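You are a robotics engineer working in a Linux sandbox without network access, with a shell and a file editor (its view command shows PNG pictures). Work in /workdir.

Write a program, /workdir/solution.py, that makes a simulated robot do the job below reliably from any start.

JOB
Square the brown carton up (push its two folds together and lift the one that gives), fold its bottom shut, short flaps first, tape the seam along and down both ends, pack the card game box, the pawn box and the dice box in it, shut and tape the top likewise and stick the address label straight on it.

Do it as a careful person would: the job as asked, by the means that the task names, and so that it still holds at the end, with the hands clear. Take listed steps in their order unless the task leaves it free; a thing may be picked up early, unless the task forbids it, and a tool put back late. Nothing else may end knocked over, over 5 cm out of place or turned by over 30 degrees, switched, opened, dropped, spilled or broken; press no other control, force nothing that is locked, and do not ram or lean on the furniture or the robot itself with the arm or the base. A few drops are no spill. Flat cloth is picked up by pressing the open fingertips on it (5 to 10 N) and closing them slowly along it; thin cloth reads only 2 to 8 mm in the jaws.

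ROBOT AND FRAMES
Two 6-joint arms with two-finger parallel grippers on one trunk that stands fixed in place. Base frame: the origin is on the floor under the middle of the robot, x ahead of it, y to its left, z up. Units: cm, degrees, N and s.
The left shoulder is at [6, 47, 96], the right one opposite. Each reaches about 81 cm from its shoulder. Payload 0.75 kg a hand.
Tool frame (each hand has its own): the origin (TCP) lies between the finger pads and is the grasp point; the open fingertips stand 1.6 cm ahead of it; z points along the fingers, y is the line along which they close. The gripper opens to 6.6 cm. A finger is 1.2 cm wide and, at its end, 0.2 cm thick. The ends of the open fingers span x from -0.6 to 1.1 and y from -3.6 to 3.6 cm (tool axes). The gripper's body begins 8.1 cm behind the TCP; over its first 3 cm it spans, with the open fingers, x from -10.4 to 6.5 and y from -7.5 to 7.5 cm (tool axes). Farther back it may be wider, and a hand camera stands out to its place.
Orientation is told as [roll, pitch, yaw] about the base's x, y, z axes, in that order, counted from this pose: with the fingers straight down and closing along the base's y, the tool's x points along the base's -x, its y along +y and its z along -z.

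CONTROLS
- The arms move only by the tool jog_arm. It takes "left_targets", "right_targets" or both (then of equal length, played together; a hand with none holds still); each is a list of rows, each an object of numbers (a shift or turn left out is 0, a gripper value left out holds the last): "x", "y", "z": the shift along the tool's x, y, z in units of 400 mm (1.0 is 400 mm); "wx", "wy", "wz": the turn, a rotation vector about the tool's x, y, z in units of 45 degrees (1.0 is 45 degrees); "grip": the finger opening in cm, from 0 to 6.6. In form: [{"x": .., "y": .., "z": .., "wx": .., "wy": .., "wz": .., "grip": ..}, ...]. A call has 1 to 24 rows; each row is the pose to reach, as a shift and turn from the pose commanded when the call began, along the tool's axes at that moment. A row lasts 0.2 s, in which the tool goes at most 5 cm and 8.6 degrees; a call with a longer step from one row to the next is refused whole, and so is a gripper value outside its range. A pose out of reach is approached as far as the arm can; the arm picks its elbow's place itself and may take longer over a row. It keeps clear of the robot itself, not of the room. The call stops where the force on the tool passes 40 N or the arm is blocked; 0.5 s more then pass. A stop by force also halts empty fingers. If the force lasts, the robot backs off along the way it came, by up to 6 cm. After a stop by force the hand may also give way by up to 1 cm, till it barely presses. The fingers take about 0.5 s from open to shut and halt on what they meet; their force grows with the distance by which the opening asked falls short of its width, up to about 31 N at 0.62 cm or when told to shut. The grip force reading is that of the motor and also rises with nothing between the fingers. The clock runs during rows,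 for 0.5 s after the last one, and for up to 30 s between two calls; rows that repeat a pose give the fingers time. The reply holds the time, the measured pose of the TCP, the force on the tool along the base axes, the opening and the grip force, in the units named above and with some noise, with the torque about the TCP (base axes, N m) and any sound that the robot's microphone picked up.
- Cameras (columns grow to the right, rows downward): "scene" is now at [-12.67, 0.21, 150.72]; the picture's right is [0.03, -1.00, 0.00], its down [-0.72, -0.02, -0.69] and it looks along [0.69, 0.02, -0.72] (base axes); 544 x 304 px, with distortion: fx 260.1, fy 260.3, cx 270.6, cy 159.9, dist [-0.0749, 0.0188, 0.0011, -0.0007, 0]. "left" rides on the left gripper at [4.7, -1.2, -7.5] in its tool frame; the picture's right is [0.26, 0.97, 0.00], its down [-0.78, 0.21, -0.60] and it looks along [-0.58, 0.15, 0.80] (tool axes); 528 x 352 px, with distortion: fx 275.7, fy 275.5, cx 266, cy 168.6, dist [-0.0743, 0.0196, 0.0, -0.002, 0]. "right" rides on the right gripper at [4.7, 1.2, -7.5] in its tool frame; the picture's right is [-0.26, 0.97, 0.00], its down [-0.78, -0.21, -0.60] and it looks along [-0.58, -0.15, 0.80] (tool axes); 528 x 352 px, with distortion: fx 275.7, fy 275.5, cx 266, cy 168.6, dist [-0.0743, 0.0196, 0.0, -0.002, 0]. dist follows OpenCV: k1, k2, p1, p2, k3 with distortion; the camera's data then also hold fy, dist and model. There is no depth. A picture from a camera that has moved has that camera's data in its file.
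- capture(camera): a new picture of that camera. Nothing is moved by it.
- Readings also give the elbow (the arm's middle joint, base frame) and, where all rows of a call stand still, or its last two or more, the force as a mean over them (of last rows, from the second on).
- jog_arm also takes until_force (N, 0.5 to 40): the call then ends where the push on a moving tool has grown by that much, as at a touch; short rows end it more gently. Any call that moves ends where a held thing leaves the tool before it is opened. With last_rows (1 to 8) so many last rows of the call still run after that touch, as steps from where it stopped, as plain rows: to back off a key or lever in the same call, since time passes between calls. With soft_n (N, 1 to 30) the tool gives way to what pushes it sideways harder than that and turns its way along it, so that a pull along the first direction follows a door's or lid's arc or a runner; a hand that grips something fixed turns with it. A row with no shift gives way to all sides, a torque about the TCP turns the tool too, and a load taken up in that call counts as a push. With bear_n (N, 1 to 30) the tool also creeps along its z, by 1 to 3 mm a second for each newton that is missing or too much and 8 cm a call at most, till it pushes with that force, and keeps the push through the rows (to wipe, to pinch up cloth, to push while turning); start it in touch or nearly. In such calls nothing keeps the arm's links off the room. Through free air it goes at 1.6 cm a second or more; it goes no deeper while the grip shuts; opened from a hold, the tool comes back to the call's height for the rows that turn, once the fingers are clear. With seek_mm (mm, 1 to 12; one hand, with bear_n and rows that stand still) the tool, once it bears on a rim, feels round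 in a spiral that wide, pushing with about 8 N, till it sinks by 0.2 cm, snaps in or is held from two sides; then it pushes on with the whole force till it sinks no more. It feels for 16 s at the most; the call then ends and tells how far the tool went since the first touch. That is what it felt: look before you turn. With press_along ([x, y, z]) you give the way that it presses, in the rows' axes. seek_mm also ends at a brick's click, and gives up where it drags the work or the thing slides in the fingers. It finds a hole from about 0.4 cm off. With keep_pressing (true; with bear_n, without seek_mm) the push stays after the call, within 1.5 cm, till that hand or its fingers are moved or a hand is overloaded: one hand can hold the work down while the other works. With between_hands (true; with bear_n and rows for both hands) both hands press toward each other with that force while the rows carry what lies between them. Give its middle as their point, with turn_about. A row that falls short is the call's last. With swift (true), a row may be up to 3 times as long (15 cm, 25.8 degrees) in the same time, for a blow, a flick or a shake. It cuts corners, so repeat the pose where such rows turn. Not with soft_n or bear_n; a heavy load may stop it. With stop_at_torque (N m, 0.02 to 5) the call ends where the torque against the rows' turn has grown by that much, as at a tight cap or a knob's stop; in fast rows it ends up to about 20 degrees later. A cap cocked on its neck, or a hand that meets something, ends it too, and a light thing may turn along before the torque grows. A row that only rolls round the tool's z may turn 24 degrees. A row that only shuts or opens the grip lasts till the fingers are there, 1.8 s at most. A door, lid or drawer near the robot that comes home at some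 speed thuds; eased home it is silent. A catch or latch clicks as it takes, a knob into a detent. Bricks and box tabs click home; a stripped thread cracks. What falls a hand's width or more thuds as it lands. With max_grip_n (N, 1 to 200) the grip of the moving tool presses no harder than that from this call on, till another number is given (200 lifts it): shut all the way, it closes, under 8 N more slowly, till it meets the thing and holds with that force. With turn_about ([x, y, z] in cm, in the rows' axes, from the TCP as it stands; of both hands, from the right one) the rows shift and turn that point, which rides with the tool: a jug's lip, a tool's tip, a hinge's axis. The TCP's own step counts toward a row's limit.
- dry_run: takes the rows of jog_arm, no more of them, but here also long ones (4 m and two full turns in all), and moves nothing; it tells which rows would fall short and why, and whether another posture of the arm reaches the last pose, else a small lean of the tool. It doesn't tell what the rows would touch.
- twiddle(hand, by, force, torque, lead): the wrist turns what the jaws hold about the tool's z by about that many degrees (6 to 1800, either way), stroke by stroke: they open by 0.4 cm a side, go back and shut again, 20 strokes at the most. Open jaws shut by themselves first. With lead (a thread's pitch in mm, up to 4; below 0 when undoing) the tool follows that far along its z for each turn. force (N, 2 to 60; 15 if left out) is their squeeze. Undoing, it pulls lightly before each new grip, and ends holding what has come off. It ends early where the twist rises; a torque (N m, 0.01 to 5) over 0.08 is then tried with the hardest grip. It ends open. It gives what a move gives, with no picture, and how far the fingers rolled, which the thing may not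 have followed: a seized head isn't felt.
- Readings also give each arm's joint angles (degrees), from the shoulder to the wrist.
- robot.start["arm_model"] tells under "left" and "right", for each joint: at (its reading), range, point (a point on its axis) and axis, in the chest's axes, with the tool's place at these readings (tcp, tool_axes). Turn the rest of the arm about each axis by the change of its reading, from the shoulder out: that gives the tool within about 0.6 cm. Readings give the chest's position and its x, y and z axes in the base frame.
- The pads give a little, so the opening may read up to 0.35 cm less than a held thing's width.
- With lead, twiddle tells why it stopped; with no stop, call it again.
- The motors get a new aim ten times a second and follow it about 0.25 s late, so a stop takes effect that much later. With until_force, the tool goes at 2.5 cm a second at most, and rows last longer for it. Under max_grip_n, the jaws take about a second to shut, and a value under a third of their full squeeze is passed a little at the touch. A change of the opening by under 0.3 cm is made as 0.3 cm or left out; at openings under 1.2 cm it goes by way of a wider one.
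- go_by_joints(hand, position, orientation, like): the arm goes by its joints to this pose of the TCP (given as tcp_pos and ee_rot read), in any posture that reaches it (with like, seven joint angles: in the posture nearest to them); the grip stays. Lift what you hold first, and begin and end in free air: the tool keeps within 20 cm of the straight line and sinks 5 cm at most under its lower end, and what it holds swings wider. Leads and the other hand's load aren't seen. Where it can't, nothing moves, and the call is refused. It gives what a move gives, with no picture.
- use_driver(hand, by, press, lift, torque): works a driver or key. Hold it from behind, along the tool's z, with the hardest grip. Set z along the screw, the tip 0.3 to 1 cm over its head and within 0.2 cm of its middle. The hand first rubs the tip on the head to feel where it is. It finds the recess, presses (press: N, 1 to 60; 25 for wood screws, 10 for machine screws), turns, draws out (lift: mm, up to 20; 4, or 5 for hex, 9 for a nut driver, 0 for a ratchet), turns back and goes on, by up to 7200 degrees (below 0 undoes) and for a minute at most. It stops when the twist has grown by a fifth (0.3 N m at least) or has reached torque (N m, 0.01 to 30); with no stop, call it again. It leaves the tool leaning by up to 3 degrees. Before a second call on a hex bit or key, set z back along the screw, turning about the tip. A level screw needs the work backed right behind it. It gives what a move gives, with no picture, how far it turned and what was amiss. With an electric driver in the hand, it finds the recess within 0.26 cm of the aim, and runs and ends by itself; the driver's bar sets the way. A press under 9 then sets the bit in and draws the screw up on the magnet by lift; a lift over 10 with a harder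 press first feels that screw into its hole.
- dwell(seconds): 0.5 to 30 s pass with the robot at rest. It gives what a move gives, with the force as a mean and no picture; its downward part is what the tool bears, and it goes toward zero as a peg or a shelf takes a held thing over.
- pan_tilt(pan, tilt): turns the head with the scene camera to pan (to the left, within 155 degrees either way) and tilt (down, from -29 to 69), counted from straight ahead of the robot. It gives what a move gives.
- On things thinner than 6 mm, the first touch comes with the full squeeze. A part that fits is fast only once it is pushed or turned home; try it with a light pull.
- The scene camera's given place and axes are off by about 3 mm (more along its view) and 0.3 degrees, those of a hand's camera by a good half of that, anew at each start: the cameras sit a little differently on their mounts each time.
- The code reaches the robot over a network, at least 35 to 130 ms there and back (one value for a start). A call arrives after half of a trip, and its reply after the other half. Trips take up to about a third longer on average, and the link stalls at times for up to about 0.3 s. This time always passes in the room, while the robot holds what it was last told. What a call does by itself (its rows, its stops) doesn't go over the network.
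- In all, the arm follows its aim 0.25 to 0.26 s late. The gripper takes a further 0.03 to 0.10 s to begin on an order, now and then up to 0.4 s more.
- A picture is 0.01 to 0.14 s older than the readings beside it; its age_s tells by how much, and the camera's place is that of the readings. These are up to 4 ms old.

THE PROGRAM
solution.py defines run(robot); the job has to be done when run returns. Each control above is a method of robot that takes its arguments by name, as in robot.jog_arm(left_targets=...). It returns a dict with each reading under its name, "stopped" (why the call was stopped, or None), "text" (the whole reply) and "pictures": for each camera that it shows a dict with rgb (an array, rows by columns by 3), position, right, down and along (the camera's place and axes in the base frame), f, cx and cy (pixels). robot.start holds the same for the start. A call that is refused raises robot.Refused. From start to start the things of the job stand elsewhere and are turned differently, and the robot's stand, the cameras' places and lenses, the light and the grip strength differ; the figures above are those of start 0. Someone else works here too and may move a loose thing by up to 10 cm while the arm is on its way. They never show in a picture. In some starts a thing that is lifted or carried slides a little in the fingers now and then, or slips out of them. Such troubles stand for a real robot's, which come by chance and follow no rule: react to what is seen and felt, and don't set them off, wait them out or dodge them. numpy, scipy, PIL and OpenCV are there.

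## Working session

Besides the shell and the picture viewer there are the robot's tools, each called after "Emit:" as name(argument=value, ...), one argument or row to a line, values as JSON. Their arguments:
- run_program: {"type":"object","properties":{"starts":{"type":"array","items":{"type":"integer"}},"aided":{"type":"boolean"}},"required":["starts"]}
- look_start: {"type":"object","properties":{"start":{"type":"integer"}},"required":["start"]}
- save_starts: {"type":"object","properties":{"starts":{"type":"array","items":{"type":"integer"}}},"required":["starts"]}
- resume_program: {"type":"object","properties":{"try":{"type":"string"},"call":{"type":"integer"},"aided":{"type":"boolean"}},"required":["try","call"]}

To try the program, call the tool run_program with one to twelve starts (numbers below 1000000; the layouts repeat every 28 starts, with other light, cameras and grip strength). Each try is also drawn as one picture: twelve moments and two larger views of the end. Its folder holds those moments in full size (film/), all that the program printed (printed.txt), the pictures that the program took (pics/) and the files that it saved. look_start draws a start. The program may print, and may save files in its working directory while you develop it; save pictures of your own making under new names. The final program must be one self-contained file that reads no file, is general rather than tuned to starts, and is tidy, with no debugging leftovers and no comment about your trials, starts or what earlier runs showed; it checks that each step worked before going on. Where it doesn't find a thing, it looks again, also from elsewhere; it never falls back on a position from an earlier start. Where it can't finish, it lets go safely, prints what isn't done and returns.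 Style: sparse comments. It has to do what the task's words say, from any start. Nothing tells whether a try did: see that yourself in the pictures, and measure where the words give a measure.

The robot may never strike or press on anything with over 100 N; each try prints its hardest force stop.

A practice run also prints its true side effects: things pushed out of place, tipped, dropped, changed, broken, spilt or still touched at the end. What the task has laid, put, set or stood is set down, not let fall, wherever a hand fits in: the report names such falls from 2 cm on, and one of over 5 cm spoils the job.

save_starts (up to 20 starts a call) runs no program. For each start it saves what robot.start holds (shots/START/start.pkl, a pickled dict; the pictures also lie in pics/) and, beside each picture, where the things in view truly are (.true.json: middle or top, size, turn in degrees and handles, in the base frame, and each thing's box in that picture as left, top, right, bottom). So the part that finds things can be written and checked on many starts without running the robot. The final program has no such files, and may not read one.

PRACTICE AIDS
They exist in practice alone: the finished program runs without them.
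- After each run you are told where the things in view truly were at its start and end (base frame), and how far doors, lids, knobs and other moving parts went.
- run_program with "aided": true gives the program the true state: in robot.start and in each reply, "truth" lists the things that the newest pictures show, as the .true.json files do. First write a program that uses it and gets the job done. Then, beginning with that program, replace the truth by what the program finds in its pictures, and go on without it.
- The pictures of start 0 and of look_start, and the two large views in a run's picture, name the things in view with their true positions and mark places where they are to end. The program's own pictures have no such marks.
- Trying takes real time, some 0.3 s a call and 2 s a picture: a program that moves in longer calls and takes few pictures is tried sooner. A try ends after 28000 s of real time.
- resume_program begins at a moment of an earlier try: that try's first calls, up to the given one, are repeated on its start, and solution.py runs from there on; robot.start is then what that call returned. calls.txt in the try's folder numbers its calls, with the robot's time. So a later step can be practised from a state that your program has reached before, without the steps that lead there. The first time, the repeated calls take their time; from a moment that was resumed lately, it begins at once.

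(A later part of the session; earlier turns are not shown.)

```bash
cd /workdir && sed -n 1,400p src/60_steps.py
```

```text
# For each box: how high over the board it is let go in the carton, and how far the hand is rolled there.
STOWAGE = {'card game box': (1.3, 9), 'pawn box': (1.3, -9), 'dice box': (4.2, -9)}
LABEL_PLACE = Pose((0, 4.0, CARD / 2))
# The angles through which a short flap is folded, each with the push that it takes inward and downward.
SHORT_FOLD = np.array([(8, 1.5, 0), (20, 3, 0.5), (35, 4, 2), (50, 3.5, 3), (70, 2, 4), (90, 0, 5), (118, -1, 5)])


def lever(angle):
    """How far from its hinge a flap at this angle is pushed."""
    return np.interp(angle, (45, 90), (6.0, 5.2))


def pinch(x, z):
    """The hand that holds the label's free end, in the frame of the label as it lies flat."""
    return tip((x, 0, z), aim(heading(0, 25), -Z))


PEEL = [pinch(-4.4, 1.1), pinch(-4.2, 2), pinch(-3.4, 4.2), pinch(-2.2, 6.6), pinch(-2.2, 12)]
OVER_LABEL = [tip((x, 0, z), pointing(0, 90)) for x, z in ((3.5, 6), (5, 0), (-5, 0))]


class Job(Station):
    def insist(self, step, sides=(), tries=4):
        """Does a step; where it fails, clears the hands, looks anew and does it again."""
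        for attempt in range(tries):
            try:
                if attempt:
                    self.let_go()
                    self.maybe += tuple(self.carton.variants(sides))
                    self.see_carton(sides)
                return step()
            except (Failed, self.robot.Refused) as trouble:
                if attempt == tries - 1:
                    raise
                print(f'{trouble}; trying again')
                TROUBLE(self) #dev

    def closed_in(self, way):
        """How much nearer to each other the hands have come than they were sent, along this way from left to right."""
        return sum(arm.side * (arm.pose.p - arm.goal.p) @ way for arm in self.arms)

    def square_up(self, forces):
        """Pushes the folds together, lifts the right one and bends it on past square, against the spring-back."""
        left, right = self.arms
        start, first, force = self.carton.base, self.carton.angle if self.carton.angle > 7 else 2, next(forces)
        across = start.R @ Y
        shift = min(max(start.p[1] + 17, 6), (self.board.inv() @ start.p)[1] + 9)

        def base(angle):
            return start.shifted(-across * np.interp(angle, (45, 60, 75, 88), (0, min(shift, 7), min(shift, 12), shift)))

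        def stop(angle, lean, off=0.0, up=0.0):
            tilt = np.interp(angle, (15, 45, 60, 75, 88), (22, 28, 35, 40, 44))
            axes = turn(Z * lean[0]) @ turn(-Y * lean[1]) @ aim(heading(-90, 90 - tilt), X)
            touch = vec(-2.5, LONG / 2 + 0.3 + off, 1.1 * sind(tilt) + angle / 90 + up)
            return base(angle) @ tip(touch, axes, (-0.55, 0, 1.6))

        def lift(angle, off=0.0, up=0.0):
            tilt = np.interp(angle, (30, 70, 100, 150), (3.5, 10, 10, 4))
            touch = vec(-2.5, 6.5 - LONG / 2 - WIDE * cosd(angle) - off, 2 * CARD + WIDE * sind(angle) + up)
            return base(angle) @ tip(touch, from_rpy((tilt, 0, 0)), (0, 3.3, 1.6))

        def press(angle, squeeze, up=0.0):
            self.drive({left: [stop(min(angle, 88), lean)], right: [lift(angle, up=up)]}, speed=2 + angle / 20,
                       push={left: -squeeze * across - 3.5 * Z * (angle < 20), right: squeeze * across})
            if angle in (8, 15): S(left, right); TC(self) #dev
            if self.closed_in(-across) > 2.2:
                raise Failed('the fold slipped off the fingers')

        def stops(lean):
            return [stop(0, lean, -3, 6), stop(0, lean, 1.6, 1), *(stop(angle, lean) for angle in (0, 45, 60, 75, 88)),
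                    stop(88, lean, 4, 1), stop(88, lean, 5, 7)]

        lean = min(itertools.product((0, 15, 30), range(0, 31, 5)),
                   key=lambda lean: sum(lean) / 4 + self.effort(left, stops(lean), 'carton', *BOXES))
        P('shift', shift, 'lean', lean) #dev
        self.reach(right, lift(first, 1, 7), [lift(angle) for angle in (first, 45, 90, 135)], grip=6.6)
        self.reach(left, stop(0, lean, -3, 6), stops(lean), grip=0)
        self.watch_carton()
        self.drive({left: [stop(0, lean, -3, 1.1), stop(0, lean, 1.6, 1.1), stop(0, lean, 1.2, 0.3)],
                    right: [lift(first, 1, 3), lift(first, 1, 1), lift(first, 0.8, -0.15)]}, speed=5)
        self.move(left, stop(0, lean, 0.9), speed=2, push={left: -3.5 * Z})
        press(first, force, up=-0.15)
        for angle, squeeze in ((8, force), (15, force), (30, 9), (45, 7), (60, 5), (75, 4), (88, 4)):
            if angle > first:
                press(angle, squeeze)
        self.expect(Carton.lying(base(88), 100))
        self.drive({left: [stop(88, lean, 4, 1)], right: [lift(100, up=0.4)]}, speed=5, push={right: 2 * across - 8 * Z})
        self.move(left, stop(88, lean, 5, 7))
        self.park(left)
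        self.move(right, *(lift(angle, up=0.6) for angle in (110, 120, 128, 136)), speed=6,
                  push={right: 1.5 * across - 6 * Z})
        self.take(self.robot.dwell(seconds=8))
        self.move(right, *(lift(angle, up=0.6) for angle in (120, 105, 95)), speed=8)
        self.move(right, *(lift(angle, up=0.8) for angle in (85, 75)), lift(70, 1, 5), speed=3)
        self.expect(Carton.lying(base(88), 80))
        if self.see_carton().angle < 66:
            raise Failed('the carton has sprung back')

    def stand_up(self, spot):
        """Stands the lying tube on its far end, by the upper long flap of the near one."""
        if self.carton.upright:
            return
        arm, was = self.right, self.carton.other_end()
        goal = Carton.standing(*spot.p[:2], spot.yaw, was.angle)
        hinge, along, normal = was.flap(RIGHT_SIDE, 0)

        def carried(part, up, nearer):
            tilt = min(90, 126 * part)
            x, y, _ = was.pose.p + (goal.pose.p - was.pose.p) * min(1, 2 * part) - X * nearer * sind(180 * part)
            axes = turn(Z * (spot.yaw - was.pose.yaw) * part) @ was.pose.R @ turn(X * tilt)
            return Pose((x, y, TABLE + (HIGH / 2 + FLAP) * sind(tilt) + (WIDE / 2 + CARD) * cosd(tilt) + up), axes)

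        def way(slant, nearer):
            grip = tip(hinge + along * 5.5 + X * sind(slant), aim(X * sind(slant) - along * cosd(slant), -normal))
            stages = (0, 2.5), *((k / 7, 6) for k in range(1, 7)), (1, 2), (1, 0)
            return [*(was.pose @ grip.shifted(along * back) for back in (7, 0)),
                    *(carried(part, up, nearer) @ grip for part, up in stages)]

        poses = arm.easiest(way(slant, nearer) for slant in (10, 20, 0) for nearer in (0, 4, 8))
        self.reach(arm, poses[0], poses[1:], grip=4)
        self.watch_carton()
        self.move(arm, poses[1], speed=6)
        self.seize(arm, 'carton', 0.1, 0.7)
        self.expect(goal, self.carton)
        arm.load = (0.08, 10 * Z)
        self.move(arm, *poses[2:-1], speed=8)
        arm.load = (0.0, np.zeros(3))
        self.move(arm, poses[-1], speed=3)
        self.release(arm, 4)
        self.move(arm, poses[-1].shifted(5 * Z), speed=8)
        if not self.see_carton().upright:
            raise Failed('the carton has not stayed up')

    def swivel(self, spot, slack=1):
        """Brings the standing carton to the spot and turns it, by the long flap that is easier to hold."""
        arm = self.right

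        def way(side, slant):
            hinge, along, _ = was.flap(side, min(was.flaps[side], 46))
            grip = tip(vec(0, *hinge[1:]) + along * 5.5, turn(X * slant) @ aim(-along, Y))
            clear = grip @ Pose(-5 * Z)
            carried = [was.pose.toward(goal.pose, t).shifted(1.5 * Z) @ grip for t in np.linspace(0, 1, 7)]
            poses = arm.either_way([was.pose @ clear, was.pose @ grip, *carried, goal.pose @ grip, goal.pose @ clear])
            return arm.best_track(poses)[1] + 2 * abs(slant) + 20 * (side == LEFT_SIDE), poses

        for _ in range(4):
            was = self.carton
            goal = Carton.standing(*spot.p[:2], spot.yaw, was.angle, was.flaps, was.sealed)
            miss = goal.pose.minus(was.pose)
            if abs(miss[2]) < 5 * slack and np.linalg.norm(miss[3:]) < 1 + slack:
                return
            poses = min(itertools.starmap(way, itertools.product(LONG_SIDES, (0, 12, 24, -12))), key=lambda way: way[0])[1]
            if abs(poses[1].minus(way(RIGHT_SIDE, 0)[1][1])).max() > 0.01: P('swivel unusual', was.flaps, to_rpy(poses[1].R)) #dev
            opening = 4 if min(was.flaps[2:]) < 35 else 3
            self.reach(arm, poses[0], poses[1:], grip=opening)
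            self.watch_carton()
            self.move(arm, poses[1], speed=8)
            self.seize(arm, 'carton', 0.1, 0.7)
            self.expect(goal, *([was] if abs(miss[2]) > 45 else []))
            self.move(arm, *poses[2:-2], speed=8)
            self.move(arm, poses[-2], speed=3)
            self.release(arm, opening)
            self.move(arm, poses[-1], speed=8)
            self.see_carton()
        raise Failed('the carton could not be turned')

    def fold_short_flaps(self):
        """Both at once and with the pads' edges, a little toward the sharp corners, which also squares the tube."""
        self.swivel(self.spot(-60))
        carton, opening, sides = self.carton, 3.6, {self.right: FAR_END, self.left: NEAR_END}
        rest = carton.flaps[:2].copy()

        def hand(arm, angle, off=0.0, up=0.0):
            squared = Carton(Pose(), np.interp(angle, (0, 30), (carton.angle, 90)))
            (hinge, along, normal), (_, _, slant, outward) = squared.flap(sides[arm], angle), squared.wall(sides[arm])
            dip = np.interp(angle, (0, 20, 35, 50, 70, 90, 130), (55, 70, 73, 67, 57, 55, 63))
            dip = min(dip, 65) if arm is self.left else dip
            touch = hinge + along * lever(angle) + normal * (CARD / 2 + off) + up * Z
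            touch += slant * arm.side * np.clip(0.075 * (90 - carton.angle), -1.3, 1.3)
            return carton.pose @ tip(touch, aim(-outward * cosd(dip) - Z * sind(dip), Z), (0, -opening / 2, 1.6))

        def push(arm, angle):
            inward, down = (np.interp(angle, SHORT_FOLD[:, 0], SHORT_FOLD[:, k]) for k in (1, 2))
            return carton.pose.R @ vec(arm.side * inward, 0, -down)

        for arm, side in sides.items():
            way = [hand(arm, angle) for angle in np.maximum(SHORT_FOLD[:, 0], rest[side])]
            self.reach(arm, hand(arm, rest[side], 3, 3), way, grip=opening)
        self.watch_carton()
        self.drive({arm: [hand(arm, rest[side], 1)] for arm, side in sides.items()}, speed=8)
        for angle in SHORT_FOLD[:, 0]:
            # A flap that is folded already is pressed down first, or the other would push the carton away.
            angles = np.maximum(angle, np.where(rest > 35, 80, rest))
            self.drive({arm: [hand(arm, angles[side])] for arm, side in sides.items()}, speed=4, firm=True,
                       push={arm: push(arm, angles[side]) for arm, side in sides.items()})
            if angle in (50,): TC(self) #dev
            if angle == 35:
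                self.carton = Carton(carton.pose, 90, (*angles, *carton.flaps[2:]), carton.sealed)
                if abs(self.watch_carton(slack=3).angle - 90) > 25:
                    raise Failed('the carton is giving way sideways')
        self.drive({arm: [hand(arm, 90), hand(arm, 70), hand(arm, 70, 3, 3)] for arm in sides}, speed=6)
        self.carton.flaps[:2] = 60
        if min(self.see_carton(ENDS).flaps[:2]) < 35:
            raise Failed('a short flap is still up')

    def crease(self, side):
        """Squeezes a short flap against its wall until it stays below the rim."""
        self.swivel(self.spot(-60), 2.2)
        arm, carton = self.right, self.carton
        middle, _, slant, normal = carton.wall(side)

        def hand(up):
            return carton.rim @ tip(middle - 1.7 * normal + 2 * slant + up * Z, pointing(180 - carton.angle, 76))

        self.reach(arm, hand(9.5), [hand(-4.1)], grip=6.6)
        self.watch_carton()
        self.move(arm, hand(-4.1), speed=7)
        self.grip(arm, 2.0)
        self.take(self.robot.dwell(seconds=10))
        P('crease', arm.opening, arm.squeeze) #dev
        if arm.squeeze < 0.8:
            raise Failed('the fingers missed a short flap')
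        self.grip(arm, 6.6)
        self.move(arm, hand(9.5), speed=10)
        carton.flaps[side] = 94
        self.see_carton()

    def fold_long_flaps(self):
        """Folds both at once with the shut fingers; the left hand then holds them down."""
        self.swivel(self.spot(-32), 1 if max(self.carton.flaps[2:]) < 20 else 3.5)
        sides, rest = dict(zip(self.arms, LONG_SIDES)), dict(zip(self.arms, self.carton.flaps[2:]))
        first = min(0, *rest.values())

        def folded(arm, angle):
            """A flap that starts farther down keeps its lead, so that both push back alike."""
            return np.clip(angle + rest[arm] - min(rest.values()), rest[arm] - 15, 90)

        def hand(arm, angle, off=0.0, up=0.0):
            hinge, along, normal = self.carton.flap(sides[arm], folded(arm, angle))
            hinge[0] = -1.5 - arm.side * np.interp(angle, (50, 90), (0, 2))
            touch = hinge + along * lever(angle) + normal * (CARD + off) + up * Z
            return self.carton.pose @ tip(touch, aim(heading(-50, 45) if arm is self.left else heading(90, 48), Y))

        def push(arm, angle):
            forces = (0, 2.4, 5.7, 7.2, 7.2) if arm is self.left else (0, 2.2, 4.5, 5.6, 6.5)
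            force = np.interp(angle - min(rest.values()), (0, 8, 20, 35, 90), forces)
            return -force * self.carton.pose.R @ self.carton.flap(sides[arm], folded(arm, angle))[2]

        for arm in (self.right, self.left):
            self.reach(arm, hand(arm, first, 3, 4), [hand(arm, angle) for angle in (0, 35, 70, 90)], grip=0)
        self.watch_carton()
        self.drive({arm: [hand(arm, first, 2.5, 1), hand(arm, first, 1)] for arm in self.arms}, speed=8)
        for angle in (8, 20, 35, 50, 70, 90):
            # A hand that falls behind has to catch up, or it would push the carton away.
            for _ in range(3):
                self.drive({arm: [hand(arm, angle)] for arm in self.arms}, speed=4, firm=True,
                           push={arm: push(arm, angle) for arm in self.arms})
                ROLL.append(f'{angle}:{self.closed_in(-self.carton.pose.R @ Y):.1f}') #dev
                if angle > 50 or self.closed_in(-self.carton.pose.R @ Y) > -0.8:
                    break
            if angle == 90: P('  lag', *ROLL); ROLL.clear() #dev
            self.carton.flaps[2:] = [max(rest[arm], folded(arm, angle)) for arm in self.arms]
            if angle == 35 and max(rest.values()) < 35:
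                self.carton = self.watch_carton(LONG_SIDES, slack=4)
                if min(self.carton.flaps[2:]) < 15:
                    raise Jammed('a long flap is stuck against a short one')
        self.carton = self.watch_carton(slack=3)
        # One finger stays on the left flap while the other comes down on the right one.
        for axes, force in ((aim(heading(-50, 45), Y), 6.5), (pointing(-45, 45), 12)):
            self.hold(self.carton.rim @ tip((-3, 2.6, 0.2), axes, (0.55, 3.3, 1.6)), force, grip=6.6)
        self.move(self.right, self.right.goal.shifted(self.carton.pose.R @ vec(0, -4, 5)), speed=8)
        S(self.left) #dev
        if (self.see_carton(LONG_SIDES, [self.right]).flaps[2:] < (40, 64)).any():
            raise Failed('a long flap has sprung up')
        self.carton.flaps[2:] = 90

    def hold(self, pose, force=12, **options):
        self.move(self.left, pose, speed=5, push={self.left: -force * Z}, **options)

    def tidy_gun(self):
        """Where the gun has got out of its place, draws it back there with its nose trailing."""
        arm = self.right

        def way():
            gun = self.things['tape gun'].pose
            grips = [gun_grip(0) @ Pose(R=turn(Z * roll)) for roll in (0, 180)]
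            grips = [grip.turned(Y * lean, grip @ (1.6 * Z)) for grip in grips for lean in (0, -25, 25)]
            guns = [gun.shifted(8 * Z), gun, *(gun.toward(self.gun_home, t).shifted(Z) for t in np.linspace(0, 1, 5)),
                    self.gun_home, self.gun_home.shifted(8 * Z)]
            return min(([pose @ grip for pose in guns] for grip in grips),
                       key=lambda poses: self.effort(arm, poses, 'tape gun') + 60 * poses[0].R[2, 2])

        self.find('tape gun', [arm])
        away = self.gun_home.inv() @ self.things['tape gun'].pose
        if abs(away.yaw) < 14 and np.linalg.norm(away @ GUN_PIVOT - GUN_PIVOT) < 3.5:
            return
        poses = way()
        self.lookout(arm, poses[1].p, poses)
        self.confirm(arm, 'tape gun')
        poses = way()
        self.reach(arm, poses[0], poses[1:], grip=5.5)
        self.lower(arm, 'tape gun', poses[1])
        self.seize(arm, 'tape gun', 1.7, 3.2, 12)
        self.move(arm, *poses[2:-1], speed=6)
        self.release(arm, 5.5)
        self.note('tape gun', self.gun_home)
        self.move(arm, poses[-1], speed=8)
        self.find('tape gun', [arm])

    def take_gun(self):
        """Grips the handle lightly, lets the gun swing down in the fingers and then holds it fast."""
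        arm = self.right

        def way(twist, nearer):
            gun = self.things['tape gun'].pose
            askew, eased = gun.turned(Z * twist, gun @ GUN_PIVOT), gun.turned(Z * twist) @ Pose(-nearer * X)
            poses = [tipped(askew, 0), tipped(askew, 3)] + [tipped(eased, angle) for angle in np.linspace(5, GUN_TILT, 6)]
            return [poses[0].shifted(8 * Z), *poses, poses[-1].shifted(6 * Z - 2 * X)]

        def easiest():
            """At the end of the wrist's roll or of the arm's reach, the gun is first turned or drawn nearer a little."""
            best = min(itertools.product(range(-12, 13, 4), range(0, 10, 3)),
                       key=lambda easing: arm.best_track(way(*easing))[1] + 2 * abs(easing[0]) + easing[1])
            P('gun', best) #dev
            return way(*best)

        self.tidy_gun()
        poses = easiest()
        self.reach(arm, poses[0], poses[1:], grip=6.6)
        self.gun_taken = self.confirm(arm, 'tape gun')
        self.gun_way = easiest()
        self.reach(arm, self.gun_way[0], self.gun_way[1:])
        self.move(arm, self.gun_way[1].shifted(4.5 * Z), speed=8, grip=5.5)
        self.settle(arm)
        self.confirm(arm, 'tape gun', close=True)
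        self.lower(arm, 'tape gun', self.gun_way[1])
        self.seize(arm, 'tape gun', 1.7, 3.2, 12)
        del self.things['tape gun']
        arm.load = (0.2, GUN_GRIP.inv() @ vec(-15, 4.5, 0))
        self.move(arm, *self.gun_way[2:-1], speed=6)
        self.grip(arm, 0)
        arm.load, arm.cargo = (0.35, GUN_GRIP.inv() @ vec(-12, 4.5, 0)), GUN_GRIP.inv() @ GUN_OUTLINE
        self.move(arm, self.gun_way[-1], speed=8)
        aside = np.r_[-14, arm.goal_joints[1:]]
        self.way_back = [np.r_[aside[:5], -65], aside, arm.goal_joints]
        self.glide(arm, aside, self.way_back[0])

    def return_gun(self):
        arm = self.right
        self.glide(arm, *self.way_back)
        self.move(arm, self.gun_way[-2].shifted(0.2 * Z), speed=6)
        arm.load, arm.cargo = (0.2, GUN_GRIP.inv() @ vec(-15, 4.5, 0)), np.zeros((0, 3))
        self.grip(arm, 0, 12)
        self.move(arm, *self.gun_way[-3:0:-1], speed=6)
        self.release(arm, 5.5)
        self.note('tape gun', self.gun_taken)
        self.move(arm, arm.goal.shifted(9 * Z), speed=8)

    def lay_tape(self, strip):
        def make_way():
            beside = strip.top @ tip((0, 6.4, 0.2), pointing(-60, 38), (0.55, 0, 1.6))
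            self.move(self.left, self.left.goal.shifted(2 * Z), beside.shifted(2 * Z), grip=4, speed=10)
            self.hold(beside)

        self.move(self.right, strip.top @ gun_at(16, -3, 90, -14) @ GUN_GRIP, speed=12)
        strip.aside -= 0.3
        strip.hover('far', -4.1, 2.4, speed=10)
        strip.run('far', (-4.1, -1.2))
        strip.aside += 0.3
        strip.go(13.8, 2.8, 88)
        strip.hover('top', 8.8, 1.3)
        strip.run('top', (8.8, 6.0, 3.2, 0.6, -2.0, -4.5, -7.0, -9.6), make_way)
        strip.go(-13.8, 3.2, 26, speed=8)
        strip.aside += 0.4
        strip.hover('near', -0.9, 1.0)
        strip.run('near', (-0.9, -3.3))
        self.heard('snap')
        strip.go(-16.5, -2, 26, speed=8)
        for z in (4, 8, 12):
            strip.go(-18, z, 45, speed=8)
            if self.heard('snap'):
                break

    def tape(self):
        strip, trail = Strip(self, self.carton.rim), self.right.trail.copy()
        try:
            self.lay_tape(strip)
        finally:
            strip.leave()
            self.right.trail = trail
            self.move(self.left, self.left.goal.shifted(4 * Z), speed=8)
            GT(self) #dev
            try:
                if self.right.held:
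                    self.return_gun()
            except Failed as trouble:
                print(trouble)
```

```bash
cd /workdir && sed -n 400,730p src/60_steps.py
```

```text
                print(trouble)
                self.let_go()

    def seal(self):
        try:
            self.fold_long_flaps()
        except Jammed:
            self.let_go()
            if max(self.see_carton(LONG_SIDES).flaps[2:]) < 20:
                for side in ENDS:
                    self.crease(side)
            self.fold_long_flaps()
        try:
            self.take_gun()
            if not self.gun_seated():
                self.return_gun()
                self.take_gun()
        except Failed:
            self.move(self.left, self.left.goal.shifted(5 * Z), speed=8)
            raise
        GT(self) #dev
        self.tape()
        if self.see_carton([list(LONG_SIDES)]).flaps[RIGHT_SIDE] < 67:
            raise Failed('the tape does not hold the flaps')
        self.carton.flaps[2:] = 90

    def flip(self):
        """Turns the carton over between both hands, whose open fingers straddle two opposite edges."""
        was, depth = self.carton, 2.3
        if was.sealed:
            return
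        corner = was.wall(NEAR_END)[0] + was.wall(LEFT_SIDE)[0] + heading(-45) * (3.3 - CARD * 2 ** 0.5)
        axis, (x, y), low = unit(-corner), self.spot(30, -16).p[:2], TABLE + HIGH / 2 + CARD + depth
        start = was.pose.shifted(-depth * Z)
        stages = [(0, start), (0, start.shifted(3 * Z))]
        stages += [(t, flat_pose(x, y, -40 - 8 * t, TABLE + 21 - 3 * t)) for t in np.linspace(0, 1, 13)]
        stages += [(1, flat_pose(x, y, -48, low + up)) for up in (2, 0)]

        def hand(arm, stage, off=0.0, up=0.0):
            t, frame = stage
            dip = 20 * cosd(180 * t) - 17 if arm is self.left else 33 * cosd(180 * t) + 3
            inward = heading(-45) * arm.side
            touch = arm.side * corner - inward * (off + 0.55 * abs(sind(dip)))
            frame = frame.turned(frame.R @ axis * 180 * t).shifted(up * Z)
            return frame @ tip(touch, aim(inward * cosd(dip) - Z * sind(dip), heading(45)))

        def carry(stages, force=7.0, off=0.0, up=0.0, speed=8):
            self.drive({arm: [hand(arm, stage, off, up) for stage in stages] for arm in self.arms}, speed, spin=25,
                       push={arm: stages[-1][1].R @ axis * force * arm.side for arm in self.arms})

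        for arm in (self.right, self.left):
            self.reach(arm, hand(arm, stages[0], 5, 5), [hand(arm, stage) for stage in stages], grip=6.6)
        self.watch_carton()
        carry(stages[:1], 0, off=3.5)
        carry(stages[:1], 0, off=0.5, speed=5)
        carry(stages[:1], speed=3)
        yaw = -48 + 2 * np.degrees(np.arctan2(axis[1], axis[0]))
        self.expect(Carton.standing(x, y, yaw, 180 - was.angle, sealed=True), was)
        for part in (stages[1:2], stages[2:6], stages[6:11], stages[11:-1]):
            carry(part)
            TC(self); P('closed in', self.closed_in(part[-1][1].R @ axis)) #dev
            if self.closed_in(part[-1][1].R @ axis) > 2.5:
                raise Failed('the carton slipped from between the hands')
        carry(stages[-1:], speed=4)
        carry(stages[-1:], 0)
        carry(stages[-1:], 0, off=4, speed=6)
        carry(stages[-1:], 0, off=6, up=5)
        if not self.see_carton().sealed:
            raise Failed('the carton has not been turned over')

    def box_grips(self, arm, name, pose, tilts=(15,), rolls=(0,), offsets=(0,)):
        """The ways, in the box's frame, in which this hand can take it there, with their cost; the best first."""
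        width, height = BOXES[name][1:]
        grips, opening = [], arm.opening
        arm.opening = min(width + 1.8, 6.6)
        for way, tilt, roll, offset in itertools.product((0, 180), tilts, rolls, offsets):
            low = max(0.3 + 0.55 * sind(tilt) + arm.opening / 2 * abs(sind(roll)), height - 2.1)
            grip = tip((offset + (height / 2 - low) * sind(tilt), 0, low), turn(X * roll) @ pointing(0, 90 - tilt))
            grip = grip.turned(Z * way, np.zeros(3))
            track, cost = arm.best_track([(pose @ grip).shifted(8 * Z), pose @ grip])
            room = -1 if track is None else self.room(arm, track, ('table', name)).min()
            if room > 0.1 and arm.stretch(pose @ grip) < MOST_STRETCH - 0.3:
                grips.append((cost / 10 + tilt / 20 + abs(roll) / 4 + abs(offset) + 3 / min(room, 3), arm, grip))
        arm.opening = opening
        return sorted(grips, key=lambda choice: choice[0])

    def pick(self, arm, name, grip):
        width, pose = BOXES[name][1], self.things[name].pose
        self.lookout(arm, pose.p + 2 * Z, [(pose @ grip).shifted(8 * Z), pose @ grip])
        pose = self.confirm(arm, name)
        self.reach(arm, (pose @ grip).shifted(8 * Z), [pose @ grip], speed=12)
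        self.move(arm, (pose @ grip).shifted(3.5 * Z), speed=10, grip=min(width + 1.8, 6.6))
        self.settle(arm, within=0.12)
        self.confirm(arm, name, close=True)
        self.lower(arm, name, pose @ grip)
        self.seize(arm, name, width - 0.6, width + 0.6, 10)
        arm.cargo, arm.load = Block(grip.inv(), *BOUNDS[name][1:]).points(), (0.08, np.zeros(3))
        out = self.out_from_under_label(self.things.pop(name))
        self.move(arm, *(arm.goal.shifted(shift) for shift in (3.4 * Z, 3.4 * Z + out, 8 * Z + out)), speed=10)

    def out_from_under_label(self, box):
        """The shift after which this box can be lifted past the label's free end."""
        label = self.things['label'].pose
        x, y, _ = (label.inv() @ box.points(4)).T
        return -label.R @ X * np.clip(x[np.abs(y) < 5.3] + 7.5, 0, 5).max(initial=0)

    def put(self, arm, name, pose):
        self.move(arm, pose.shifted(1.5 * Z), speed=7)
        self.move(arm, pose, speed=3)
        S(arm) #dev
        self.release(arm, min(BOXES[name][1] + 1.4, 6.6))

    def relay_place(self, name, arm, grip):
        """A free place on the board where this hand can put the box for the right one to take."""
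        kept, places = self.things.pop(name), []
        for x, y, yaw in itertools.product(range(28, 50, 3), range(-9, 13, 3), (25, 55, 85, -95, -125, -155)):
            pose = flat_pose(x, y, yaw)
            outline = Block(pose, *BOUNDS[name][1:]).points(3)
            room = min(block.distance(outline).min() for key, block in self.things.items() if key != 'table')
            if room > 2 and (np.abs(self.board.inv() @ outline)[:, :2] < MAT).all() and np.hypot(x - 6, y + 47) < 65:
                places.append((np.hypot(x - 35, y - 2) - 2 * min(room, 5), pose))
        self.things[name], best = kept, (np.inf, None)
        for _, pose in sorted(places, key=lambda place: place[0]):
            cost = self.effort(arm, [(pose @ grip).shifted(8 * Z), pose @ grip], name)
            grips = self.box_grips(self.right, name, pose) if cost < 40 else []
            if grips and cost / 10 + grips[0][0] < best[0]:
                best = (cost / 10 + grips[0][0], pose)
            if best[0] < 5:
                break
        return best[1]

    def draw_nearer(self, name):
        """Drags a box that no hand can grip toward the robot, with the fingertips pressed on its top."""
        pull = 5 * unit(vec(35, 8, TABLE) - self.things[name].pose.p)
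        top = self.things[name].pose.p + Z * BOXES[name][2] - unit(pull) * 0.35 * BOXES[name][1]
        ways = [(arm, [tip(top + shift, pointing(-arm.side * azimuth, dip)) for shift in (6 * Z, 0, pull, pull + 6 * Z)])
                for arm in self.arms for azimuth in (10, 40, 70) for dip in (45, 60, 75)]
        arm, poses = min(ways, key=lambda way: self.effort(*way, name))
        P('draw', arm.name, to_rpy(poses[0].R)) #dev
        self.reach(arm, poses[0], poses[1:], grip=0)
        self.move(arm, poses[1], speed=5)
        self.move(arm, *poses[1:3], speed=4, push={arm: -4 * Z})
        self.move(arm, poses[3], speed=8)

    def relay(self, name):
        """Brings the box to where the right hand, which alone reaches into the carton, can take it well."""
        grips = [choice for arm in self.arms for choice in self.box_grips(
            arm, name, self.things[name].pose, (0, 15, 30, 42), (0, -9, 9, -17, 17), (0, -1.8, 1.8))]
        for _, arm, grip in sorted(grips, key=lambda choice: choice[0])[:6]:
            place = self.relay_place(name, arm, grip)
            if place:
                break
        else:
            self.draw_nearer(name)
            raise Failed(f'the {name} was out of reach')
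        P(name, 'relay', arm.name, place.p, place.yaw, to_rpy(grip.R), grip.p) #dev
        self.park(*(other for other in self.arms if other is not arm))
        self.pick(arm, name, grip)
        self.reach(arm, (place @ grip).shifted(8 * Z), [place @ grip])
        self.put(arm, name, place @ grip)
        self.move(arm, arm.goal.shifted(8 * Z), speed=8)
        self.note(name, place)
        self.park(self.left)

    def way_in(self, seated, roll):
        """Poses down to a rolled one in the carton. The gripper's rail barely fits, so one end goes in after the other."""
        floor, side = flat_pose(*self.carton.pose.p[:2], self.carton.pose.yaw), np.sign(roll)
        stops = [(z, 12 * side, aside * side) for z, aside in ((23, 0), (15.5, 0.7), (12.3, 0.7), (11, -0.6), (9, -0.6))]
        return [floor @ seated.turned(X * roll, seated @ (-9 * Z)).shifted(vec(0, aside, z - seated.p[2]))
                for z, roll, aside in (*stops, (seated.p[2], roll, 0))]

    def put_in(self, name):
        arm, (level, roll) = self.right, STOWAGE[name]
        self.swivel(self.spot(-90, -26))
        camera = next(self.views(self.arms))
        for other in BOXES:
            if other in self.things:
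                self.find(other, camera=camera)
        grips = self.box_grips(arm, name, self.things[name].pose)
        if not grips or grips[0][0] > 6:
            self.relay(name)
            grips = self.box_grips(arm, name, self.things[name].pose)
        if not grips:
            raise Failed(f'the right hand cannot take the {name}')
        self.pick(arm, name, grips[0][2])
        poses = arm.easiest(self.way_in(Pose(level * Z, turn(Z * yaw)) @ grips[0][2], roll) for yaw in (0, 180))
        self.enter(poses)
        DROP(self, name) #dev
        self.put(arm, name, poses[-1])
        self.move(arm, poses[-2], poses[0], speed=8)
        inside = self.shows_inside(name)
        self.see_carton()
        if not inside and self.locate(self.picture('scene'), name):
            raise Failed(f'the {name} is not in the carton')

    def enter(self, poses, **options):
        arm = self.right
        self.reach(arm, poses[0], poses[1:], **options)
        self.watch_carton(slack=0.9)
        self.move(arm, poses[1], speed=8)
        self.settle(arm, within=0.12)
        self.move(arm, *poses[2:5], speed=4)
        S(arm) #dev

    def push_aside(self):
        """Pushes the first box against a long wall with the shut fingers."""
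        def sweep(yaw):
            def down(z, roll):
                return self.way_in(tip((0, 0, z), pointing(yaw, 75)), roll)
            return [*down(3.5, -20), down(0.8, -20)[-1], down(1.4, 1)[-1], down(1.25, 10)[-1], down(3.5, -3)[-1]]

        poses = self.right.easiest(map(sweep, (0, 180)))
        self.enter(poses, grip=0)
        self.move(self.right, *poses[5:], speed=3.5)
        S(self.right) #dev
        self.move(self.right, poses[4], poses[0], speed=8)
        self.grip(self.right, 6.6)
        self.see_carton()

    def pack(self, name):
        """The boxes go side by side and the dice on the pawns, low enough for the short flaps to swing past them."""
        if name in self.things or not self.fallen_in(name):
            self.put_in(name)
        if name == 'card game box':
            self.push_aside()

    def peel_label(self):
        arm = self.left
        self.find('label')
        label = self.things['label'].pose
        self.reach(arm, label @ pinch(-13, 8) @ Pose(5 * X), [label @ pinch(-4.4, 0)], grip=6.6)
        label = self.confirm(arm, 'label')
        self.move(arm, label @ pinch(-7.5, 0.2), speed=6, grip=3)
        self.settle(arm, within=0.12)
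        self.move(arm, label @ pinch(-4.4, 0.2), speed=4)
        self.seize(arm, 'label', -1, 0.6)
        self.move(arm, *(label @ pose for pose in PEEL), speed=3)
        LT(self) #dev
        seen = self.locate(self.picture('scene'), 'label', label)
        if seen and np.linalg.norm(seen.p - label.p) < 2:
            raise Failed('the label is still on its feeder')
        P('feeder', self.seen[0]) #dev
        del self.things['label']
        arm.cargo = np.array([(x, 2.5, 11.5) for x in (-3.8, 3.8)])

    def dab(self, x, opening):
        """Presses on the label with both fingertips; wiping would drag the carton along."""
        arm, touch = self.right, self.carton.rim @ LABEL_PLACE @ tip((x, 0, 0), pointing(0, 90))
        self.move(arm, arm.goal.shifted(0.8 * Z), touch.shifted(0.8 * Z), speed=6, grip=opening)
        self.move(arm, touch, speed=3, push={arm: -6 * Z})

    def lay_label(self):
        """Lays the label on a flap from its far end on; the right hand holds it there while the left lets go."""
        left, right = self.arms
        place = self.see_carton(arms=[right]).rim @ LABEL_PLACE
        self.reach(left, place @ PEEL[-1], [place @ PEEL[0]])
        self.move(left, place @ pinch(-2.2, 8.5), speed=6)
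        self.settle(left, within=0.12)
        self.watch_carton(slack=1.6)
        LT(self) #dev
        self.move(left, *(place @ pose for pose in PEEL[-2::-1]), speed=4)
        left.empty()
        above, *ends = (place @ pose for pose in OVER_LABEL)
        self.reach(right, above, ends, grip=4)
        self.dab(3.5, 4)
        self.grip(left, 1.5)
        self.move(left, place @ pinch(-8, 1.5), speed=3)
        self.move(left, place @ pinch(-15, 6), speed=8)
        self.park(left)
        self.move(right, above, speed=8)

    def label_on_carton(self):
        """The label's pose on the carton's top, if it is there."""
        rim = self.see_carton().rim
        label = self.locate(self.picture('scene'), 'label', rim @ LABEL_PLACE)
        TP(self, 'label', label) #dev
        return label and rim.inv() @ label

    def stick_label(self):
        if 'label' in self.things or not self.label_on_carton():
            self.peel_label()
            self.lay_label()
        above, *ends = (self.carton.rim @ LABEL_PLACE @ pose for pose in OVER_LABEL)
        self.reach(self.right, above, ends)
        for way, opening in ((-1, 2.0), (1, 5.6)):
            for x in np.linspace(-4.8, 4.8, 7):
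                self.dab(way * x, opening)
        self.move(self.right, self.right.goal.shifted(6 * Z), speed=8)
        label = self.label_on_carton()
        TC(self, False); T('address') #dev
        if not label:
            raise Failed('the label is not on the carton')
        if abs(label.yaw) > 8:
            print(f'The label sits {abs(label.yaw):.0f} degrees askew.')

    def close_end(self):
        self.insist(self.fold_short_flaps, ENDS)
        for side in ENDS:
            self.insist(partial(self.crease, side))
        self.insist(self.seal, LONG_SIDES)
        self.insist(self.tidy_gun)

    def set_up(self):
        self.insist(partial(self.square_up, iter((12, 14, 16, 16))))
        self.insist(partial(self.stand_up, self.spot(-60)))

    def stages(self):
        return {'finding the things': self.survey,
                'squaring the carton up': self.set_up,
                'shutting and taping its bottom': self.close_end,
                'turning it over': partial(self.insist, self.flip),
                **{f'packing the {name}': partial(self.insist, partial(self.pack, name), tries=7) for name in BOXES},
                'shutting and taping its top': self.close_end,
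                'sticking the label on': partial(self.insist, self.stick_label)}


def run(robot):
    job = Job(robot)
    stages = job.stages()
    for name in list(stages):
        try:
            stages[name]()
        except Exception as trouble:
            print(f'Stopped: {trouble}. Not done: {", ".join(stages)}.')
            with contextlib.suppress(Failed, robot.Refused):
                job.let_go()
                job.park(*job.arms)
            return
        del stages[name]
    print('The carton is packed, taped and labelled.')
```

Emit:
resume_program(
  try="106_start23",
  call=54,
  aided=true,
)

```text
start 23: the program ran to its end; ended at 391 s after 161 calls; force stops 0; side effects: none; picture: runs/108_start23/film.png
truly, at the start (base frame, cm): brown carton middle [45.1, -18.6, 76.1], turned -94.0 degrees; card game box middle [34.5, -2.3, 77.0], turned 79.0 degrees; brown carton inside top [40.7, -18.3, 84.2], turned -94.0 degrees; pawn box middle [44.4, -0.3, 77.4], turned -12.0 degrees; dice box middle [33.1, 14.9, 76.9], turned -70.0 degrees; address label middle [57.9, 8.2, 83.4], turned -94.0 degrees; brown carton left bottom flap middle [36.6, -15.0, 76.7], turned to 0.0 degrees (shut 90.0, open 0.0); brown carton left wall middle [45.3, -15.6, 76.7], turned to 2.0 degrees (shut 90.0, open 0.0); brown carton front bottom flap middle [36.0, -18.0, 76.1], turned to 0.0 degrees (shut 90.0, open 0.0); label feeder middle [60.5, 8.0, 79.6], turned -94.0 degrees; brown carton left top flap middle [54.1, -16.1, 76.7], turned to 0.0 degrees (shut 90.0, open 0.0); brown carton back bottom flap middle [35.0, -33.9, 77.0], turned to 0.0 degrees (shut 90.0, open 0.0); brown carton front top flap middle [54.3, -19.2, 76.1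], turned to 0.0 degrees (shut 90.0, open 0.0); packing board middle [46.6, -26.7, 75.4], turned -94.0 degrees; brown carton back wall middle [44.1, -34.5, 77.0], turned to 178.0 degrees (shut 90.0, open 0.0); brown carton back top flap middle [53.2, -35.1, 77.0], turned to 0.0 degrees (shut 90.0, open 0.0)
truly, at the end (base frame, cm): brown carton middle [36.9, -14.4, 81.1], turned 63.0 degrees; card game box middle [34.5, -2.3, 77.0], turned 79.0 degrees; brown carton inside top [44.2, -18.1, 76.7], turned 63.0 degrees; pawn box middle [50.1, 5.4, 77.4], turned -10.0 degrees; dice box middle [33.1, 14.9, 76.9], turned -70.0 degrees; address label middle [57.9, 8.2, 83.4], turned -94.0 degrees; brown carton left top flap middle [39.0, -28.3, 89.9], turned to 0.0 degrees (shut 90.0, open 0.0); blue tape gun middle [44.0, -59.0, 78.8], turned 4.0 degrees; brown carton left wall middle [39.0, -28.3, 81.1], turned to 91.6 degrees (shut 90.0, open 0.0); brown carton front top flap middle [36.9, -14.4, 90.3], turned to -0.0 degrees (shut 90.0, open 0.0); brown carton back top flap middle [51.3, -22.3, 90.3], turned to 0.3 degrees (shut 90.0, open 0.0); brown carton left bottom flap middle [41.0, -24.8, 76.7], turned to 93.2 degrees (shut 90.0, open 0.0)
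truly, parts that move: brown carton left bottom flap turns from 90 (shut) to 0 (open) degrees: 0 at the start, 0 to 158.4 on the way, 93.2 at the end; brown carton left wall turns from 90 (shut) to 0 (open) degrees: 2 at the start, 2 to 135 on the way, 91.6 at the end; brown carton front bottom flap turns from 90 (shut) to 0 (open) degrees: 0 at the start, 0 to 90.5 on the way, 90.2 at the end; brown carton left top flap turns from 90 (shut) to 0 (open) degrees: 0 at the start, 0 to 0 on the way, 0 at the end; brown carton back bottom flap turns from 90 (shut) to 0 (open) degrees: 0 at the start, -2.5 to 90.5 on the way, 90.4 at the end; brown carton front top flap turns from 90 (shut) to 0 (open) degrees: 0 at the start, -0.7 to 2.9 on the way, -0 at the end; brown carton back wall turns from 90 (shut) to 0 (open) degrees: 178 at the start, 45 to 178 on the way, 88.4 at the end; brown carton back top flap turns from 90 (shut) to 0 (open) degrees: 0 at the start, -1.2 to 3 on the way, 0.3 at the end
```

```bash
cd /workdir && cat runs/108_start23/printed.txt | cut -c1-170 | head -60
```

```text
(no output)
```

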